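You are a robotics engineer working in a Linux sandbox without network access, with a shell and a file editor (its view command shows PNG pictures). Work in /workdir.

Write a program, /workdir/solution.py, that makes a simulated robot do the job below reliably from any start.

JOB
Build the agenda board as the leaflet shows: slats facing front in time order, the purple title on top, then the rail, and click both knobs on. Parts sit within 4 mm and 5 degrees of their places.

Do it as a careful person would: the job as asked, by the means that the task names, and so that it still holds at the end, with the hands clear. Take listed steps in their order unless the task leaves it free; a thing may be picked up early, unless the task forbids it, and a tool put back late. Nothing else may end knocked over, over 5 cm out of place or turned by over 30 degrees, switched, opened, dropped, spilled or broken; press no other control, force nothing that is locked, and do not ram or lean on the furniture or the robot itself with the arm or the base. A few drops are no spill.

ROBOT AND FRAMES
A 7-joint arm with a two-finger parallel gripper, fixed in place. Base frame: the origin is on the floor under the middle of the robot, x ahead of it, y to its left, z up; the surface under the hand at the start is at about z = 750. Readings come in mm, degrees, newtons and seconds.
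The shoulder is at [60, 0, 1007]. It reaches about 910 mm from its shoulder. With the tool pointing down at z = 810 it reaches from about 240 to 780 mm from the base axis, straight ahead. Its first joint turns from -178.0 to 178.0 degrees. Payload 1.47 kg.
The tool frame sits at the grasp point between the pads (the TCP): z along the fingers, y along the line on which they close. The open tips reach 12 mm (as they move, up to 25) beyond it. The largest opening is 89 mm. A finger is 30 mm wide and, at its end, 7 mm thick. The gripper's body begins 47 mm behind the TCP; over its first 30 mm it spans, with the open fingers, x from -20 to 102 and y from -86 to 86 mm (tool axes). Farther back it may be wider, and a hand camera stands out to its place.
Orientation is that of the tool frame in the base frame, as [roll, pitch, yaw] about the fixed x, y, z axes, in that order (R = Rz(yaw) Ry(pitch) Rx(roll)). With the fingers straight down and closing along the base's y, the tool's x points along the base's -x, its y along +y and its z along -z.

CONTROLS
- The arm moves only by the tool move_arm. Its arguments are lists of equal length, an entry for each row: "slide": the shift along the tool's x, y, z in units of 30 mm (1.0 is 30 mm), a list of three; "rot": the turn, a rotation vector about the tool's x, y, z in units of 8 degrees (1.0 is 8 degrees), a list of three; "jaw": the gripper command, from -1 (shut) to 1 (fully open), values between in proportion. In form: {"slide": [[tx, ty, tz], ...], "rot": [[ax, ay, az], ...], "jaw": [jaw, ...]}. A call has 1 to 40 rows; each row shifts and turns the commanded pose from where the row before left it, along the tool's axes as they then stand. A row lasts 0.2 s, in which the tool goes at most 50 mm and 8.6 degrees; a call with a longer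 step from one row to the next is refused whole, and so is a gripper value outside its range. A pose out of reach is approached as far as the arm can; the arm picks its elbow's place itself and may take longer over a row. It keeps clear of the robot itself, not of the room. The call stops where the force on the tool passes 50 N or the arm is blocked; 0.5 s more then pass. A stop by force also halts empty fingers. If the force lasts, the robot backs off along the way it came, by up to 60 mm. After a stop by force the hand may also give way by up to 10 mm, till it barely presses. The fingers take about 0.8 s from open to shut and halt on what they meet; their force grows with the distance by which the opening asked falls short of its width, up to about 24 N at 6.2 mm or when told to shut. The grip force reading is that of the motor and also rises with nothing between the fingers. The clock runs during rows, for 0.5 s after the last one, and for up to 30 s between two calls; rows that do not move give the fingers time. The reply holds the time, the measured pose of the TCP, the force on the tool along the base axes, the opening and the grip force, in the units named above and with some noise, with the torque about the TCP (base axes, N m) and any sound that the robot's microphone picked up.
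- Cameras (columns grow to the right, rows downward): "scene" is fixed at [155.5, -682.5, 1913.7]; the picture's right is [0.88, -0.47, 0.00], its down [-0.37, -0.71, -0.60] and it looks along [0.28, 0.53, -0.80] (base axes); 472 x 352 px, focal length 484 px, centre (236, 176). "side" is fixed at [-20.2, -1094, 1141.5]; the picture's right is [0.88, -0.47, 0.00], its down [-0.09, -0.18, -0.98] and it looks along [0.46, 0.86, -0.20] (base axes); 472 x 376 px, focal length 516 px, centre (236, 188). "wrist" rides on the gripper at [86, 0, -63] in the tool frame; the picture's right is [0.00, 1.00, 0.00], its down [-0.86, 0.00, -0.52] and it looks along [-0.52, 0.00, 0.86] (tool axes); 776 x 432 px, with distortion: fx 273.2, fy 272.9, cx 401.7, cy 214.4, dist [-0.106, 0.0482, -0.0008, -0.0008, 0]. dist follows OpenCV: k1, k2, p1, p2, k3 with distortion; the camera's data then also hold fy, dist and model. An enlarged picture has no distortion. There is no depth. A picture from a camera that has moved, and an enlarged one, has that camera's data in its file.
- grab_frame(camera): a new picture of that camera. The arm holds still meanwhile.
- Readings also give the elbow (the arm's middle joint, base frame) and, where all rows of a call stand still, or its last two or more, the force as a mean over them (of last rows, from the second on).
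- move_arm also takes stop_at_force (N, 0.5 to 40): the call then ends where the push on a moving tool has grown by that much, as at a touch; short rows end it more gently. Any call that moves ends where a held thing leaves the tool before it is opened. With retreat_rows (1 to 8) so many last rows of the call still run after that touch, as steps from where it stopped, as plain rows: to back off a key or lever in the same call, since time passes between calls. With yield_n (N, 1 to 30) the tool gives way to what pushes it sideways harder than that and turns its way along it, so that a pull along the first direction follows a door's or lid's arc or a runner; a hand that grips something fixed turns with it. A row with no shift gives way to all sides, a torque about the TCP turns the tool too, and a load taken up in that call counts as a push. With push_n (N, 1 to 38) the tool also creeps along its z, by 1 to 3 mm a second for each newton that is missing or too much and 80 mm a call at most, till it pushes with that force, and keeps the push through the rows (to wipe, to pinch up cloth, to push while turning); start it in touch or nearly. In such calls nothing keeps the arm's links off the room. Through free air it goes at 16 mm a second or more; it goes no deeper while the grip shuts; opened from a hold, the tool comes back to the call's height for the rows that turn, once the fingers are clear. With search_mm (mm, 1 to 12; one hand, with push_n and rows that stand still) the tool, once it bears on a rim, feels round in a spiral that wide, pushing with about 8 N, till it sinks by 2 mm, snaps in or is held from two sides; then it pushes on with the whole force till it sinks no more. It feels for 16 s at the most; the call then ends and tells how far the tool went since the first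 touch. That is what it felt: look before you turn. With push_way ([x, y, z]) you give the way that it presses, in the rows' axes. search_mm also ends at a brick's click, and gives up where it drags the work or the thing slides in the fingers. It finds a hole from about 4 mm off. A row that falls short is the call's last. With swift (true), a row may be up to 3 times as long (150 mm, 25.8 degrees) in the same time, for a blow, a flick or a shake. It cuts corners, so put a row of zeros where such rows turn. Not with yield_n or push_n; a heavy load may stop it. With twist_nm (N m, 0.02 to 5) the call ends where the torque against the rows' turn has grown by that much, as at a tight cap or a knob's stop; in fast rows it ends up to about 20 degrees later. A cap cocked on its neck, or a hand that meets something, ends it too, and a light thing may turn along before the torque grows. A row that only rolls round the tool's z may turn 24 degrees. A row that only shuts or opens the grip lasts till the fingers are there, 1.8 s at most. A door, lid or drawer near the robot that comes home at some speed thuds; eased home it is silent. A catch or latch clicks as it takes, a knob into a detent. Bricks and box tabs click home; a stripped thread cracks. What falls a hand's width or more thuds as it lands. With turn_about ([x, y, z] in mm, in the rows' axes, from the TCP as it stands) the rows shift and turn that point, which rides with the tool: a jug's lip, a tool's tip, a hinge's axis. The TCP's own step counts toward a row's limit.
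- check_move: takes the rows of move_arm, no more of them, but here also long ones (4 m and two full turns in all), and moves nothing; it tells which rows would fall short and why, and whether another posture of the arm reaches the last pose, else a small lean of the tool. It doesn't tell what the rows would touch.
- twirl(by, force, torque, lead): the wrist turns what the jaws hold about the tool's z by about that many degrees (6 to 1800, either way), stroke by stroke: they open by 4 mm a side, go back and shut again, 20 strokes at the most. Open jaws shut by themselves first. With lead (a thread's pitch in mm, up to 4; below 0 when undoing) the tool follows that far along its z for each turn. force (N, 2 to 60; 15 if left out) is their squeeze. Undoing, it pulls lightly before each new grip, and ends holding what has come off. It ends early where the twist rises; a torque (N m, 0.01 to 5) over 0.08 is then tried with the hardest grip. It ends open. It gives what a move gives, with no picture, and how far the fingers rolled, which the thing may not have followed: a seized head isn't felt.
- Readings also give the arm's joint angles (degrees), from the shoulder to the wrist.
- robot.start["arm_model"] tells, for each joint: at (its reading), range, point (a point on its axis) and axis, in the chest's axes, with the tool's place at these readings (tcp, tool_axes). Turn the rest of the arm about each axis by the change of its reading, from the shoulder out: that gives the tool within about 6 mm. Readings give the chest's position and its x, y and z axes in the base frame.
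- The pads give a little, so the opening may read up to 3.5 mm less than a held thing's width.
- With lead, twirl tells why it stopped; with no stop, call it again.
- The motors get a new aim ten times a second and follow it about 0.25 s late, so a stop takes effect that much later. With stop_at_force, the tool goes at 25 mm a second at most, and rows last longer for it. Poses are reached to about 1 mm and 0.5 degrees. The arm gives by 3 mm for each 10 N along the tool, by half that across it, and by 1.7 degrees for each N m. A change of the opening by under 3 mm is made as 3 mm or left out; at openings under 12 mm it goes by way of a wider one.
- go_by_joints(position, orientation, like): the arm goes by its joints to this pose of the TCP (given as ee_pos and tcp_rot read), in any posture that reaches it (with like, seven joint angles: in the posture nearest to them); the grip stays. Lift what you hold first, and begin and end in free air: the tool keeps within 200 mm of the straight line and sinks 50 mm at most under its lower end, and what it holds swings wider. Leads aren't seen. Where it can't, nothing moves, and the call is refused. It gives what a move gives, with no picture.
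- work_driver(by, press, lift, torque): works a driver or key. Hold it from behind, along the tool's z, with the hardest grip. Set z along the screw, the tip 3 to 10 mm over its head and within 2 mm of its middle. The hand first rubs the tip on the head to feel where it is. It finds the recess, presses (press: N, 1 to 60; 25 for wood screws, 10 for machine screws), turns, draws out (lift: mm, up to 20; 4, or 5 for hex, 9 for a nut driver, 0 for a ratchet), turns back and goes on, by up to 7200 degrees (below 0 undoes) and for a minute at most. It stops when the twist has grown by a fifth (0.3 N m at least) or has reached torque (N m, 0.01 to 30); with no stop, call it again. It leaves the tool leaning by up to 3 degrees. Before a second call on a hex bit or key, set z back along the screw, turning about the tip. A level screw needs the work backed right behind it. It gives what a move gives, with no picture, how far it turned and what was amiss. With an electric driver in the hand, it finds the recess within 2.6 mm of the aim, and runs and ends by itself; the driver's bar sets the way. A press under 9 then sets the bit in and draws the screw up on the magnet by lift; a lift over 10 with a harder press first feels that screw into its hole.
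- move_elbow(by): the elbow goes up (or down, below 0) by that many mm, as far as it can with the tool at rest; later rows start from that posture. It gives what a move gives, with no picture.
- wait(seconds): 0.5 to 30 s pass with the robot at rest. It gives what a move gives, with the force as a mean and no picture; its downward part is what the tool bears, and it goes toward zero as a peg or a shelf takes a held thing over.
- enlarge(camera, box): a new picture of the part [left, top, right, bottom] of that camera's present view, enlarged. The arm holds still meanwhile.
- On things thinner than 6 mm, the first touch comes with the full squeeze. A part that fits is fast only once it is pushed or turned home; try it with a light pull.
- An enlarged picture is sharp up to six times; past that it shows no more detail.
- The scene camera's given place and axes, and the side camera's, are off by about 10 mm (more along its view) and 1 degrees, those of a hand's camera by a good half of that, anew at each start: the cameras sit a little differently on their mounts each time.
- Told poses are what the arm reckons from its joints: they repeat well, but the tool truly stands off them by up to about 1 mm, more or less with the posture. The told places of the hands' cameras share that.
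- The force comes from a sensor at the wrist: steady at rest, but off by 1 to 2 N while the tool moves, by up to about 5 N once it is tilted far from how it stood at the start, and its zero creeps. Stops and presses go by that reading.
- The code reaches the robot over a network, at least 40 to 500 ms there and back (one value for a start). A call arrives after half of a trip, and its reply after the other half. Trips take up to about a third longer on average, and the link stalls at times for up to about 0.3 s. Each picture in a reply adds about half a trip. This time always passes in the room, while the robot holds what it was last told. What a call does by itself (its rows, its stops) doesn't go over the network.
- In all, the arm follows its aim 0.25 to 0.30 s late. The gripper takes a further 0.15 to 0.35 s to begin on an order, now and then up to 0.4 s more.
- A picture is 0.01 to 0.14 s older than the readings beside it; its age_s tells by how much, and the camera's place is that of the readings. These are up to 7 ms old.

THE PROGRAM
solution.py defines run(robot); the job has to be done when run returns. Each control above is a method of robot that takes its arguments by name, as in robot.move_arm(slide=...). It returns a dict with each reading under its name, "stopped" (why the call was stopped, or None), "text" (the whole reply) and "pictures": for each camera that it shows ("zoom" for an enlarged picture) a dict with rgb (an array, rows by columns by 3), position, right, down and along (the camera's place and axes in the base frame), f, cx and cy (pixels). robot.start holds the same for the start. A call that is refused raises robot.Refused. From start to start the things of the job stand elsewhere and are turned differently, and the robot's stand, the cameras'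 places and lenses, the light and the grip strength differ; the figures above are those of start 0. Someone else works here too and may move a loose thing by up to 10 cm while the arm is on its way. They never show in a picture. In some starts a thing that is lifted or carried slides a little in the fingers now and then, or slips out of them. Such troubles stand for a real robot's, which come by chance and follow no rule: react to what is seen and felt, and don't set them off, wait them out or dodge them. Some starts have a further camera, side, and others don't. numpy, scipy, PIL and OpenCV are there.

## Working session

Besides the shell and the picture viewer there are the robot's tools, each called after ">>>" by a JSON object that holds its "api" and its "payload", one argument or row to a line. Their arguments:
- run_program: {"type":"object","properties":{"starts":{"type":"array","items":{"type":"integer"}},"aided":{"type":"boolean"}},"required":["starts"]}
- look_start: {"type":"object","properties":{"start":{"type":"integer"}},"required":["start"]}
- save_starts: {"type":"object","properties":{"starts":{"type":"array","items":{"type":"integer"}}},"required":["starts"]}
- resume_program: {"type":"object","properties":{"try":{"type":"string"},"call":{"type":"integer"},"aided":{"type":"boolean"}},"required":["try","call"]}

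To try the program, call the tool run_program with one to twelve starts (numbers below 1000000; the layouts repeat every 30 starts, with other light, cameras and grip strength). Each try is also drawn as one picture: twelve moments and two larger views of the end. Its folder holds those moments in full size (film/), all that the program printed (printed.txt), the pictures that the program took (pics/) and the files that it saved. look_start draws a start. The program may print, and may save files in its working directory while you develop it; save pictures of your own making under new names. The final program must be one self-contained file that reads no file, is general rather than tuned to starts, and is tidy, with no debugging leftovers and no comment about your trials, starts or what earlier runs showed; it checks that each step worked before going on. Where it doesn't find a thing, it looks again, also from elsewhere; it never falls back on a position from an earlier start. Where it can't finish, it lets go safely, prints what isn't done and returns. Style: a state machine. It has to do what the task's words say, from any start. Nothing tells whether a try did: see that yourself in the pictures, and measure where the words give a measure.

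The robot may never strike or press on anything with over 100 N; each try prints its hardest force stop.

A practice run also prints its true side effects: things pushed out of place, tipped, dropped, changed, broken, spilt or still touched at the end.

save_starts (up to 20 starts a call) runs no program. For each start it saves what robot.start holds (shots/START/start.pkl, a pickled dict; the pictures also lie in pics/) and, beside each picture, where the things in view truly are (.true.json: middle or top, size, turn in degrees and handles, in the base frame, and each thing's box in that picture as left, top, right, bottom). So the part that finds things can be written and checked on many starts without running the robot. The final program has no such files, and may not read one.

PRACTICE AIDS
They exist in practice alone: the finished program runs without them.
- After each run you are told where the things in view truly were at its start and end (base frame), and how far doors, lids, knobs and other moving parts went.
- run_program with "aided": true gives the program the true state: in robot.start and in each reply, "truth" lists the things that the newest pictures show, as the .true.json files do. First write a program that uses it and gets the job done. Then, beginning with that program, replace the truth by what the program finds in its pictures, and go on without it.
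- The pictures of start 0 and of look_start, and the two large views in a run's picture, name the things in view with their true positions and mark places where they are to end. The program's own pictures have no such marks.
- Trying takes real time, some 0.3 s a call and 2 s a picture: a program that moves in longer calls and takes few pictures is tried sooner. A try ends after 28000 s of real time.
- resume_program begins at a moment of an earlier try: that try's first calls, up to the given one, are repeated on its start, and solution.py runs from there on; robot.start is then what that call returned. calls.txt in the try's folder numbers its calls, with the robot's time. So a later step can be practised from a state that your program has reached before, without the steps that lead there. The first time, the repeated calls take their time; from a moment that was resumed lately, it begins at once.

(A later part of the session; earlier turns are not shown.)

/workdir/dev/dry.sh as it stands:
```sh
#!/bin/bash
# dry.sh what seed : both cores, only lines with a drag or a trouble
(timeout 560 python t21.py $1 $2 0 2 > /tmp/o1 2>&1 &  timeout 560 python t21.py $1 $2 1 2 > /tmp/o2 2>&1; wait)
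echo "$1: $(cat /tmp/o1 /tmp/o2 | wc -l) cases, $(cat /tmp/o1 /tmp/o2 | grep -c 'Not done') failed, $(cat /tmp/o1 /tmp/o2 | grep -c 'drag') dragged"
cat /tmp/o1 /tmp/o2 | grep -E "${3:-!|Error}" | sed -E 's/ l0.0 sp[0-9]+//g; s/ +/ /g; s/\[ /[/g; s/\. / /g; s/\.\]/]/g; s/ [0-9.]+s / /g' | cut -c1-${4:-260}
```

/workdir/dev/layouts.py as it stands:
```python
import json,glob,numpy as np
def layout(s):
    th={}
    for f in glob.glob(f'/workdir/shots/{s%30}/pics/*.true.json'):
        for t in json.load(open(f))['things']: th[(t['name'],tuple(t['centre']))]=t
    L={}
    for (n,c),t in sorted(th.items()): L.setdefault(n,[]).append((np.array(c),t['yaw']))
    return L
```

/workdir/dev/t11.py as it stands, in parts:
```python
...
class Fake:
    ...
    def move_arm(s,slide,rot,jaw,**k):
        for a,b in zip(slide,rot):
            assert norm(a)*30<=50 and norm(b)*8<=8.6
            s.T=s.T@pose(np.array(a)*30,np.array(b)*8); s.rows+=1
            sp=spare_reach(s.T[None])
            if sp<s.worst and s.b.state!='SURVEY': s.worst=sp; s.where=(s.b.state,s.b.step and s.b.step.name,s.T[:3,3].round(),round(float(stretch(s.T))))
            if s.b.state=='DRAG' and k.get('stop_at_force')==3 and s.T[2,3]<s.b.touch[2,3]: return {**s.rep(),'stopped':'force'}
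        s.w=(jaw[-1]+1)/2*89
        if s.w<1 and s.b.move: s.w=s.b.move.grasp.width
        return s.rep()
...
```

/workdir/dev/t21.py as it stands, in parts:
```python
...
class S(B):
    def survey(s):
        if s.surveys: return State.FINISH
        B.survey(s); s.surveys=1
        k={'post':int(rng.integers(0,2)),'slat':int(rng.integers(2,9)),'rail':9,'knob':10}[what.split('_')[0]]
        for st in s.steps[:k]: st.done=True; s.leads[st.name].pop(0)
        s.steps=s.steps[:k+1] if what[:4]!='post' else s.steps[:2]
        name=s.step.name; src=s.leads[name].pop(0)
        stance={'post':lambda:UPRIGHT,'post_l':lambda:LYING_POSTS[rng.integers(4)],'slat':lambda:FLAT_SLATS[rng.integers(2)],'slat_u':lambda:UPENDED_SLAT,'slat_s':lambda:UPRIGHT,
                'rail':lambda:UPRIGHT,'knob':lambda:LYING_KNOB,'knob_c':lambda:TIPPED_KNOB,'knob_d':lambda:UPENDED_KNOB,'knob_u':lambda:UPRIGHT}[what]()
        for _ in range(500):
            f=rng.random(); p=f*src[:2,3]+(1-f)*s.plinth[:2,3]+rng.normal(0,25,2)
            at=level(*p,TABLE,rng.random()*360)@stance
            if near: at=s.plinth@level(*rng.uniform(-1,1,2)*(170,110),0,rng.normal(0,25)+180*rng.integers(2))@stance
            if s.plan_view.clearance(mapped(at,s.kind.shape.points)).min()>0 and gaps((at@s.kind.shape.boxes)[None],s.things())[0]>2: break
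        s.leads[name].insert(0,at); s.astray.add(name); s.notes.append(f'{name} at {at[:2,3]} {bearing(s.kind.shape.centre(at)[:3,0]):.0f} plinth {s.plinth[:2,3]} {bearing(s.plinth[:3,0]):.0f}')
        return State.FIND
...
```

```bash
cd /workdir/dev; cat ../tmp/o1 ../tmp/o2 | wc -l; sed -i 's/if s.surveys: return State.FINISH/if s.surveys:\n            n=s.step.name; s.leads[n][:0]=[s.left_at[n]] if n in s.left_at else []; return State.FIND if s.leads[n] else State.FINISH/' t21.py; sed -i 's/s.T\[2,3\]<s.b.touch\[2,3\]:/s.T[2,3]<s.b.touch[2,3]+6:/' t11.py; for w in slat knob rail; do ./dry.sh $w 101 '!|Error' 230 | head -8; done
```

```text
30
slat: 30 cases, 0 failed, 1 dragged
knob: 30 cases, 0 failed, 5 dragged
rail: 30 cases, 1 failed, 12 dragged
2 rail at [754 385] 145 plinth [621 288] -177 nodrag !DRAG: the rail or its place is out of reach !Not done: rail 
```

```bash
cd /workdir; ls; cat dev/build.sh; wc -l src/*.py; ls runs 2>/dev/null | tail -5
```

```text
dev
pics
runs
shots
solution.py
src
start0
tmp
#!/bin/bash
cd /workdir; cat src/*.py > dev/core.py
if [ "$1" = final ]; then cp dev/core.py solution.py; elif [ "$1" != core ]; then (cat dev/core.py dev/wrap.py; for f in "$@"; do cat dev/$f.py; done) > solution.py; fi
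   284 src/a_geometry.py
   285 src/b_vision.py
   117 src/c_survey.py
   173 src/d_motion.py
   170 src/e_arm.py
   186 src/f_grasps.py
   919 src/g_builder.py
  2134 total
034_start21
034_start23
034_start27
034_start5
034_start9
```

```bash
cd /workdir; cat src/a_geometry.py src/b_vision.py
```

```text
"""Builds the agenda board: two posts, seven slats, the top rail and two knobs.

Everything is found with the wrist camera: roughly by colour and outline in a plan view of
the table, then exactly by fitting the part's edges in an enlarged picture. A state machine
takes each part through FIND, PICK, CARRY, INSERT and CHECK, and goes back to FIND when a
step did not work. Lengths are mm, angles degrees, poses 4x4 matrices in the base frame.
"""
import contextlib
import enum
import functools
import itertools
from dataclasses import dataclass, replace

import cv2
import numpy as np
from numpy.linalg import inv, norm
from scipy.ndimage import gaussian_filter1d, map_coordinates
from scipy.optimize import least_squares
from scipy.spatial import ConvexHull
from scipy.spatial.transform import Rotation

TABLE = 750.0
UP = np.array([0.0, 0.0, 1.0])
UPRIGHT = np.eye(4)
NOTHING = np.zeros((0, 4, 4))


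# ------------------------------------------------------------------------------ geometry

def pose(position=(0, 0, 0), turn=(0, 0, 0)):
    """A pose from a position and a rotation vector."""
    result = np.eye(4)
    result[:3, :3] = Rotation.from_rotvec(turn, degrees=True).as_matrix()
    result[:3, 3] = position
    return result


def level(x=0.0, y=0.0, z=0.0, yaw=0.0):
    return pose((x, y, z), (0, 0, yaw))


def pitched(angle):
    return pose(turn=(0, angle, 0))


def rolled(angle):
    return pose(turn=(angle, 0, 0))


def nudge(change):
    """A pose from six numbers: three shifts and three turns."""
    return pose(change[:3], change[3:6])


def raised(frame, height):
    return level(z=height) @ frame


def mapped(frame, points):
    return np.asarray(points, float) @ frame[:3, :3].T + frame[:3, 3]


def turn_of(frame):
    return Rotation.from_matrix(frame[:3, :3]).as_rotvec(degrees=True)


def bearing(vector):
    return np.degrees(np.arctan2(vector[1], vector[0]))


def toward(angle):
    return np.array([np.cos(np.radians(angle)), np.sin(np.radians(angle)), 0.0])


def wrapped(angle):
    return (angle + 180.0) % 360.0 - 180.0


def mean_level(frames):
    """The level pose on the table in the middle of those given."""
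    mean = np.mean(frames, axis=0)
    return level(*mean[:2, 3], TABLE, bearing(mean[:3, 0]))


def difference(first, second):
    """Distance and angle between two poses."""
    step = inv(first) @ second
    return norm(step[:3, 3]), norm(turn_of(step))


def unit(vectors):
    return vectors / (norm(vectors, axis=-1, keepdims=True) + 1e-12)


def across(vectors, axes):
    """Unit vectors along the part of `vectors` that is square to the unit vectors `axes`."""
    return unit(vectors - (vectors * axes).sum(axis=-1, keepdims=True) * axes)


def box(x, y, z):
    """A box, as the matrix that maps the cube from -1 to 1 onto these three ranges."""
    ranges = np.array([x, y, z], float)
    result = np.diag([*np.ptp(ranges, axis=1) / 2, 1.0])
    result[:3, 3] = ranges.mean(axis=1)
    return result


def grown(boxes, margin):
    boxes = np.array(boxes)
    boxes[:, :3, :3] *= 1 + margin / norm(boxes[:, :3, :3], axis=1, keepdims=True)
    return boxes


def gaps(moving, fixed, ample=25.0):
    """For each row of moving boxes, its least gap to the fixed ones; `ample` at the most."""
    extents = (np.abs(moving[..., None, :3, :3]).sum(axis=-1) + np.abs(fixed[:, :3, :3]).sum(axis=-1))
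    near = (np.abs(moving[..., None, :3, 3] - fixed[:, :3, 3]) < extents + ample).all(axis=-1)
    rows, columns, partners = np.nonzero(near)
    first, second = moving[rows, columns, :3], fixed[partners, :3]
    edges = np.concatenate([first[..., :3], second[..., :3]], axis=-1)
    sides = unit(edges.transpose(0, 2, 1))
    crossed = np.cross(sides[:, :3, None], sides[:, None, 3:]).reshape(-1, 9, 3)
    axes = unit(np.concatenate([sides, crossed + 1e-6 * sides[:, :1]], axis=1))
    apart = np.abs(axes @ (first - second)[..., 3:])[..., 0] - np.abs(axes @ edges).sum(axis=-1)
    least = np.full(len(moving), ample)
    np.minimum.at(least, rows, apart.max(axis=1, initial=-np.inf))
    return least


def headroom(boxes, fixed, least):
    """The smallest rise, from `least` on, that takes the boxes clear of the fixed ones."""
    rises = least + np.arange(0.0, 200.0, 10.0)
    return rises[(gaps(np.array([raised(boxes, rise) for rise in rises]), fixed) > 5).argmax()]


def behind(boxes, eye, points):
    """Which points are in or behind one of the boxes, as seen from the eye."""
    hidden = np.zeros(len(points), bool)
    for back in map(inv, boxes):
        start, rays = mapped(back, eye)[:, None], back[:3, :3] @ (points - eye).T + 1e-12
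        low, high = (-1 - start) / rays, (1 - start) / rays
        enters = np.maximum(np.minimum(low, high).max(axis=0), 0)
        hidden |= enters < np.minimum(np.maximum(low, high).min(axis=0), 1)
    return hidden


def box_corners(x, y, z):
    return np.array(list(itertools.product(x, y, z)), float)


def lathe_corners(profile, x=0.0, facets=24):
    return np.array([radius * toward(angle) + (x, 0, z) for radius, z in profile
                     for angle in np.arange(facets) * 360.0 / facets])


class Solid:
    """A convex body: its face planes and its edges, each with the normals on both sides."""

    def __init__(self, corners):
        hull = ConvexHull(corners)
        self.corners = corners
        self.planes = np.unique(hull.equations.round(6), axis=0)
        normals = hull.equations[:, :3]
        self.edges = [(*corners[np.delete(hull.simplices[face], k)], normals[face], normals[other])
                      for face, others in enumerate(hull.neighbors)
                      for k, other in enumerate(others)
                      if other > face and normals[face] @ normals[other] < 0.9999]

    def heights(self, points):
        return points @ self.planes[:, :3].T + self.planes[:, 3]

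    def hides(self, eye, points):
        """Which points lie behind the body, as seen from the eye."""
        near, far = self.heights(eye) + 0.1, self.heights(points) + 0.1
        crossing = near / np.where(near == far, 1e-9, near - far)
        enters = np.where((near > 0) & (far <= 0), crossing, 0.0).max(axis=1)
        leaves = np.where((near <= 0) & (far > 0), crossing, 1.0).min(axis=1)
        return (enters < leaves) & ~((near > 0) & (far > 0)).any(axis=1)


class Shape:
    """Convex bodies joined to one part, with sample points along the edges that may show."""

    def __init__(self, bodies, lines=(), spacing=4.0, creases=True):
        self.solids = [Solid(corners) for corners in bodies]
        self.corners = np.vstack(bodies)
        self.low, self.high = self.corners.min(axis=0), self.corners.max(axis=0)
        self.middle = (self.low + self.high) / 2
        self.boxes = np.array([box(*zip(body.min(axis=0), body.max(axis=0))) for body in bodies])
        self.creases = creases
        groups = [self._sample(lines, spacing)] if lines else []
        for solid in self.solids:
            samples = self._sample(solid.edges, spacing)
            for other in self.solids:
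                if other is not solid:
                    samples = samples[other.heights(samples[:, 0]).max(axis=1) > 0.05]
            groups.append(samples)
        self.points, self.tangents, self.left, self.right = np.vstack(groups).transpose(1, 0, 2)

    @staticmethod
    def _sample(edges, spacing):
        samples = []
        for start, end, left, right in edges:
            length = norm(end - start)
            count = max(1, int(length / spacing), min(8, int(length / 0.8)) if length > 4 else 0)
            for share in (np.arange(count) + 1) / (count + 1):
                samples.append([start + share * (end - start), (end - start) / length, left, right])
        return np.array(samples)

    def showing(self, eye):
        """Which samples lie on the outline or on a clearly seen crease."""
        rays = eye - self.points
        rays /= norm(rays, axis=1, keepdims=True)
        left, right = (rays * self.left).sum(axis=1), (rays * self.right).sum(axis=1)
        shown = (left > 0) != (right > 0)
        if self.creases:
            sharp = (self.left * self.right).sum(axis=1) < 0.5
            shown |= sharp & (np.minimum(left, right) > 0.15)
        for solid in self.solids:
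            shown[shown] &= ~solid.hides(eye, self.points[shown])
        return shown

    def stance(self, attitude):
        """The pose in which the shape lies on the ground in that attitude, over the origin."""
        x, y, _ = mapped(attitude, self.middle)
        return level(-x, -y, -mapped(attitude, self.corners)[:, 2].min()) @ attitude

    def centre(self, at):
        """The level pose in the middle of the shape at `at`, x along its longest level extent."""
        extents = at[:2, :3] * (self.high - self.low)
        return level(*mapped(at, self.middle), bearing(extents[:, norm(extents, axis=0).argmax()]))

    def heights(self, at):
        """The lowest and the highest level of the shape at `at`."""
        levels = mapped(at, self.corners)[:, 2]
        return levels.min(), levels.max()


# ------------------------------------------------------------------------------- the kit
# Each part has its origin in the middle of its underside, x along it and its front at -y.

PLINTH_HEIGHT = 36.0
SOCKET_X, SOCKET_FLOOR = 106.0, 7.5
POST_HEIGHT, PIN_HEIGHT, PIN_X = 198.0, 18.0, -4.0
POST_TOP = SOCKET_FLOOR + POST_HEIGHT
HOLE_X = SOCKET_X - PIN_X
POST_SEATS = [level(SOCKET_X, 0, SOCKET_FLOOR, 180), level(-SOCKET_X, 0, SOCKET_FLOOR, 0)]
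SLAT_HEIGHT, RAIL_HEIGHT, KNOB_HEIGHT = 24.0, 8.0, 26.0
BLOCK_SOCKET_X, HOLDER_FLOOR, SLOT_DEPTH, REST_HEIGHT = 30.0, 6.0, 9.0, 14.0

# The slats from the bottom up, as the leaflet shows them, with the range of their hues when
# the table's colour is taken for white.
SLAT_HUES = {"blue": (212, 234), "teal": (172, 208), "green": (85, 170), "yellow": (42, 72),
             "orange": (15, 39), "red": (-20, 13), "purple": (236, 285)}


def groove_lip(side):
    section = [(2.9, 0), (9, 0), (9, POST_HEIGHT), (5.9, POST_HEIGHT), (2.9, POST_HEIGHT - 6)]
    return np.array([(x, side * y, z) for x in (5, 12) for y, z in section], float)


def hole_rim(x, radius, z):
    ring = lathe_corners([(radius, z)], x)
    return [(start, end, UP, -UP) for start, end in zip(ring, np.roll(ring, 1, axis=0))]


PLINTH = Shape([np.vstack([box_corners((-135, 135), (-55, 55), (2.7, 20)),
                           box_corners((-135, 135), (-28, 28), (PLINTH_HEIGHT,))])], creases=False)
POST = Shape([box_corners((-12, 5), (-9, 9), (0, POST_HEIGHT)), groove_lip(1), groove_lip(-1),
              lathe_corners([(4, POST_HEIGHT), (4, POST_HEIGHT + 13),
                             (2, POST_HEIGHT + PIN_HEIGHT)], PIN_X, 12)], spacing=5.0)
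SLAT = Shape([box_corners((-100, 100), (-2.5, 2.5), (0, SLAT_HEIGHT))])
RAIL = Shape([box_corners((-124, 124), (-11, 11), (0, RAIL_HEIGHT))],
             hole_rim(HOLE_X, 5.2, RAIL_HEIGHT) + hole_rim(-HOLE_X, 5.2, RAIL_HEIGHT))
KNOB = Shape([lathe_corners([(11, 0), (11, 14)]),
              lathe_corners([(11, 13), (12.5, 16), (12.5, 21), (7, KNOB_HEIGHT)])], creases=False)

# Where the print is on a front face: its half length, the face's depth, and its range of heights.
PLINTH_FACE, SLAT_FACE = (80, PLINTH.high[1], (4, 16)), (70, SLAT.high[1], (6, 18))

FLAT_SLATS = [SLAT.stance(rolled(angle)) for angle in (90, -90)]
UPENDED_SLAT = SLAT.stance(rolled(180))
LYING_POSTS = [POST.stance(pitched(90) @ level(yaw=angle)) for angle in (0, 90, 180, 270)]
LYING_KNOB, TIPPED_KNOB, UPENDED_KNOB = [KNOB.stance(pitched(angle)) for angle in (82, 145, 180)]


# -------------------------------------------------------------------------------- vision

class Picture:
    """A wrist camera picture. `mount` corrects the told camera pose; `hand` masks the fingers."""

    def __init__(self, data, mount, hand=()):
        self.rgb = np.ascontiguousarray(data["rgb"])
        self.told = np.eye(4)
        axes = np.column_stack([data["right"], data["down"], data["along"]])
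        self.told[:3, :3] = Rotation.from_matrix(axes).as_matrix()
        self.told[:3, 3] = data["position"]
        self.camera = self.told @ mount
        self.focal = np.array([data["f"], data.get("fy", data["f"])])
        self.centre = np.array([data["cx"], data["cy"]]) - 0.5
        self.distortion = data.get("dist")
        self.size = np.array(self.rgb.shape[1::-1])
        self.hand = list(hand)
        self.tones = cv2.GaussianBlur(np.log(self.rgb.astype(np.float32) + 25), (0, 0), 0.8)

    def project(self, points):
        """Pixels of points in the camera's frame; what is out of view lands outside."""
        plane = np.clip(points[..., :2] / np.maximum(points[..., 2:], 1e-3), -3, 3)
        if self.distortion is not None:
            k1, k2, p1, p2 = self.distortion[:4]
            x, y = plane[..., 0], plane[..., 1]
            r2 = x * x + y * y
            gain = 1 + k1 * r2 + k2 * r2 * r2
            plane = np.stack([x * gain + 2 * p1 * x * y + p2 * (r2 + 2 * x * x),
                              y * gain + 2 * p2 * x * y + p1 * (r2 + 2 * y * y)], axis=-1)
        return plane * self.focal + self.centre

    def inside(self, pixels, border=2.0):
        return ((pixels > border) & (pixels < self.size - 1 - border)).all(axis=-1)

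    def covered(self, points, others=()):
        """Which base-frame points are behind the hand or behind other boxes."""
        return behind([*self.hand, *others], self.camera[:3, 3], points)

    def sample(self, image, points, others=()):
        """The image's values at a grid of base-frame points, and where these are in view."""
        pixels = self.project(mapped(inv(self.camera), points)).astype(np.float32)
        seen = self.inside(pixels)
        seen[seen] = ~self.covered(points[seen], others)
        return cv2.remap(image, pixels[..., 0], pixels[..., 1], cv2.INTER_LINEAR), seen


def face_grid(frame, xs, ys, zs):
    """A two-dimensional grid of points on a face; one of the three ranges is a single value."""
    grid = np.stack(np.meshgrid(xs, ys, zs, indexing="ij"), axis=-1).squeeze()
    return mapped(frame, grid)


class Sight:
    """The edges of one shape that one picture should show when the shape is near `frame`."""

    def __init__(self, picture, shape, frame, others=()):
        self.picture = picture
        shown = shape.showing(mapped(inv(frame), picture.camera[:3, 3]))
        points = mapped(frame, shape.points[shown])
        pixels = picture.project(mapped(inv(picture.camera), points))
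        shown[shown] = picture.inside(pixels, 4) & ~picture.covered(points, others)
        self.points, self.tangents = shape.points[shown], shape.tangents[shown]
        ways = np.abs(self.tangents).argmax(axis=1)
        self.weights = 1 / np.sqrt(np.bincount(ways, minlength=3)[ways] + 4)
        size = shape.high - shape.low
        self.lengthwise = size[ways] > 2 * np.median(size)

    def pixels(self, relative):
        """Where the samples fall, the edges' normals there, and the pixels per mm."""
        points = mapped(relative, self.points)
        pixels = self.picture.project(points)
        along = self.picture.project(points + 0.01 * self.tangents @ relative[:3, :3].T) - pixels
        along /= norm(along, axis=1, keepdims=True) + 1e-12
        return pixels, along[:, ::-1] * (1, -1), self.picture.focal[0] / np.median(points[:, 2])

    def edges(self, relative, reach):
        """The picture's best edge within `reach` mm of each sample, and whether there is one."""
        pixels, normals, scale = self.pixels(relative)
        reach = np.clip(reach * scale, 2.5, 30)
        steps = np.arange(-reach - 1, reach + 1.01, 0.5)
        along = normals[:, ::-1] * (1, -1)
        grid = (pixels[:, None, None] + steps[:, None, None] * normals[:, None, None]
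                + np.arange(-2, 3)[:, None] * along[:, None, None])
        profile = np.stack([map_coordinates(self.picture.tones[..., channel],
                                            [grid[..., 1], grid[..., 0]], order=1, mode="nearest")
                            for channel in range(3)], axis=-1).mean(axis=2)
        slope = norm(profile[:, 2:] - profile[:, :-2], axis=-1)
        before, peak, after, steps = slope[:, :-2], slope[:, 1:-1], slope[:, 2:], steps[2:-2]
        merit = ((peak >= before) & (peak >= after)) * np.sqrt(peak) * np.exp(-(steps / reach) ** 2)
        best = np.arange(len(merit)), merit.argmax(axis=1)
        bend = np.minimum(before[best] - 2 * peak[best] + after[best], -1e-9)
        offsets = steps[best[1]] + np.clip(0.25 * (before[best] - after[best]) / bend, -0.5, 0.5)
        clear = (merit[best] > 0) & (peak[best] > 0.025)
        return pixels + offsets[:, None] * normals, normals, clear, scale

    def hits(self, relative):
        """Which samples lie on an edge of the picture."""
        found, normals, clear, scale = self.edges(relative, 1.2)
        misses = np.abs(((self.pixels(relative)[0] - found) * normals).sum(axis=1))
        return clear & (misses < max(1.2, 0.4 * scale))

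    def contrast(self, relative, look):
        """How much the image `look` differs between the two sides of the edges."""
        if len(self.points) < 12:
            return 0.0
        pixels, normals, scale = self.pixels(relative)
        first, second = [map_coordinates(look, (pixels + side * scale * normals).T[::-1], order=1)
                         for side in (2, -2)]
        return np.abs(first - second).mean()

    def scores(self, relatives, step, tones):
        """How well each of many poses puts the samples on edges of `tones`, to `step` mm."""
        _, normals, scale = self.pixels(relatives[len(relatives) // 2])
        blur = max(1.0, 0.45 * step * scale)
        soft = cv2.GaussianBlur(tones, (0, 0), blur).reshape(*tones.shape[:2], -1)
        dy, dx = np.gradient(soft * blur, axis=(0, 1))
        tensor = np.stack([dx * dx, 2 * dx * dy, dy * dy], axis=-1).sum(axis=2)
        keep = np.linspace(0, len(normals) - 1, min(160, len(normals))).astype(int)
        nx, ny = normals[keep].T
        across, lengthwise = np.c_[nx * nx, nx * ny, ny * ny], np.c_[ny * ny, -nx * ny, nx * nx]
        scores = []
        for batch in np.array_split(relatives, len(relatives) // 2000 + 1):
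            points = self.points[keep] @ batch[:, :3, :3].transpose(0, 2, 1) + batch[:, None, :3, 3]
            pixels = self.picture.project(points)
            column, row = np.clip(np.rint(pixels), 0, self.picture.size - 1).astype(int).T
            local = tensor[row.T, column.T]
            strength = np.sqrt(np.maximum((local * (across - 2 * lengthwise)).sum(axis=-1), 0))
            scores.append(np.average(self.picture.inside(pixels) * strength / (strength + 0.04),
                                     axis=1, weights=self.weights[keep]))
        return np.concatenate(scores)


def support_of(sights, relatives):
    """From 0 to 1: how well the pictures confirm both the long edges and the ends."""
    if not sights:
        return 0.0
    hits = np.concatenate([sight.hits(relative) for sight, relative in zip(sights, relatives)])
    lengthwise = np.concatenate([sight.lengthwise for sight in sights])
    sides, ends = [hits[group].mean() if group.sum() > 4 else hits.mean()
                   for group in (lengthwise, ~lengthwise)]
    return np.sqrt(sides * (0.1 + 0.9 * ends))


def refine(sights, relatives, sigma, start=None, reaches=(2.5, 1.5, 1.0, 0.6, 0.4)):
    """Robust least squares: the parameters for which `relatives(parameters)`, the poses of
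    the sights' shapes in their cameras, fit the pictures. `sigma` is their prior spread."""
    sigma = np.maximum(sigma, 1e-6)
    values = np.zeros(len(sigma)) if start is None else np.array(start, float)
    free = np.flatnonzero(sigma > 1e-5)
    for reach in reaches:
        found = [sight.edges(relative, reach) for sight, relative in zip(sights, relatives(values))]

        def misses(trial):
            return np.concatenate([
                ((sight.picture.project(mapped(relative, sight.points)) - pixels) * normals)
                .sum(axis=1)[clear]
                for sight, relative, (pixels, normals, clear, _)
                in zip(sights, relatives(trial), found)])

        slack = np.concatenate([np.full(clear.sum(), max(0.6, 0.3 * reach * scale))
                                for _, _, clear, scale in found])
        now = misses(values)
        slopes = np.column_stack([(misses(values + 0.01 * np.eye(len(values))[k]) - now) / 0.01
                                  for k in free])
        for _ in range(4):
            weights = 0.5 / (1 + (now / slack) ** 2) ** 2
            normal = slopes.T @ (slopes * weights[:, None]) + np.diag(sigma[free] ** -2)
            values[free] -= np.linalg.solve(
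                normal, slopes.T @ (weights * now) + values[free] / sigma[free] ** 2)
            now = misses(values)
    return values


def likely_changes(sights, pivot, lever, span, tones, count):
    """Searches a grid of changes of pose for the best few that are far apart. Yields each with
    the grid's step; where the span is small, no change at all comes first."""
    squares = mapped(lever, sights[0].points) ** 2
    radii = np.sqrt(np.percentile(squares.sum(axis=1, keepdims=True) - squares, 80, axis=0))
    travel = np.array(span) * np.r_[1, 1, 1, np.radians(radii)]
    step = 1.2
    if travel.max() < 7:
        yield np.zeros(6), step
    while np.prod(2 * np.ceil(travel / step) + 1) > 16000:
        step *= 1.1
    changes = np.array(list(itertools.product(*[
        np.linspace(-reach, reach, 2 * int(np.ceil(way / step)) + 1)
        for reach, way in zip(span, travel)])))
    trials = np.tile(np.eye(4), (len(changes), 1, 1))
    trials[:, :3, :3] = Rotation.from_rotvec(changes[:, 3:], degrees=True).as_matrix()
    trials[:, :3, 3] = changes[:, :3]
    scores = sum(sight.scores(inv(sight.picture.camera) @ pivot @ trials @ lever, step,
                              tones(sight.picture)) for sight in sights)
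    for _ in range(count):
        if scores.max() >= 0:
            best = changes[scores.argmax()]
            scores[np.abs((changes - best) * travel / np.maximum(span, 1e-9)).max(axis=1) < 2.5 * step] = -1
            yield best, step


def locate(pictures, shape, guess, span, sigma, others=(), pivot=None, tones=None):
    """The shape's pose near `guess`, and the share of its edges that the pictures confirm.

    Both `span` (how far to search) and `sigma` (how freely to fit) give three shifts and three
    turns in the axes of `pivot`, by default the shape's own at its middle. `tones` may turn a
    picture into an image in which only this shape stands out."""
    if pivot is None:
        pivot = guess @ pose(shape.middle)
    lever = inv(pivot) @ guess

    def sights_at(frame):
        sights = [Sight(picture, shape, frame, others) for picture in pictures]
        return [sight for sight in sights if len(sight.points) >= 12]

    def relatives(change):
        return [inv(sight.picture.camera) @ pivot @ nudge(change) @ lever for sight in sights]

    best, sights = (guess, 0.0), sights_at(guess)
    for values, step in sights and likely_changes(
            sights, pivot, lever, span, tones or (lambda picture: picture.tones), 1 if tones else 3):
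        for reaches in ((1.5 * step, step, 1.0), (1.0, 0.6, 0.4)):
            sights = sights_at(pivot @ nudge(values) @ lever)
            if sights:
                values = refine(sights, relatives, sigma, values, reaches)
        support = support_of(sights, relatives(values))
        if support > best[1] + 0.03:
            best = pivot @ nudge(values) @ lever, support
        if support > 0.92:
            break
    return best


def calibrate(pictures, sightings, others):
    """From the plinth's poses as fitted in each picture: the correction of the camera's mount
    under which all pictures show one plinth, the pose of that, and its support. Each told pose
    may also stray a little on its own."""
    plinth = mean_level(sightings)
    sigma = np.r_[6, 6, 6, 0.5, 0.5, 0.5, 8, 8, 0.4, 0.01, 0.01, 3,
                  np.tile([0.45, 0.45, 0.45, 0.15, 0.15, 0.15], len(pictures))]

    def relatives(values):
        return [inv(picture.told @ nudge(stray) @ nudge(values[:6])) @ plinth @ nudge(values[6:12])
                for picture, stray in zip(pictures, values[12:].reshape(-1, 6))]

    def corners(poses):
        return np.ravel([picture.project(mapped(relative, PLINTH.corners))
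                         for picture, relative in zip(pictures, poses)])

    seen = corners([inv(picture.camera) @ at for picture, at in zip(pictures, sightings)])
    values = least_squares(lambda trial: np.r_[corners(relatives(trial)) - seen, trial / sigma],
                           np.zeros(len(sigma)), loss="soft_l1", x_scale=sigma).x
    for reaches in ((4, 3, 2), (1.5, 1.0, 0.6, 0.6)):
        sights = [Sight(picture, PLINTH, picture.camera @ relative, others)
                  for picture, relative in zip(pictures, relatives(values))]
        values = refine(sights, relatives, sigma, values, reaches)
    return nudge(values[:6]), plinth @ nudge(values[6:12]), support_of(sights, relatives(values))


def print_marks(picture, frame, half_length, half_depth, heights):
    """How much each spot on the front face of the thing at `frame` stands out, and which show."""
    facing = unit(mapped(inv(frame), picture.camera[:3, 3]) + (0, half_depth, 0))[1] < -0.12
    grid = face_grid(frame, np.arange(-half_length, half_length, 0.4), [-half_depth],
                     np.arange(*heights, 0.4))
    tones, seen = picture.sample(picture.tones, grid)
    return norm(tones - cv2.blur(tones, (1, 25)), axis=-1), seen & facing


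def print_contrast(picture, *face):
    """How strongly a front face is lettered; 0 if it doesn't show."""
    marks, seen = print_marks(picture, *face)
    return np.percentile(marks[seen], 90) if seen.mean() > 0.5 else 0.0


def print_pattern(picture, at):
    """How the print is spread along the front of a slat at that pose, as a unit vector."""
    marks, seen = print_marks(picture, at, 85, SLAT.high[1], (10, 18))
    pattern = gaussian_filter1d((marks * seen).mean(axis=1), 4)
    return unit(pattern - pattern.mean())


def lettering(pictures, at, face=SLAT_FACE, faintest=0.08):
    """From 1 if the front of a part at that pose shows print to -1 if it is blank; 0 if unseen."""
    contrast = max(print_contrast(picture, at, *face) for picture in pictures)
    return np.tanh((contrast - faintest) / 0.02) if contrast else 0.0
```

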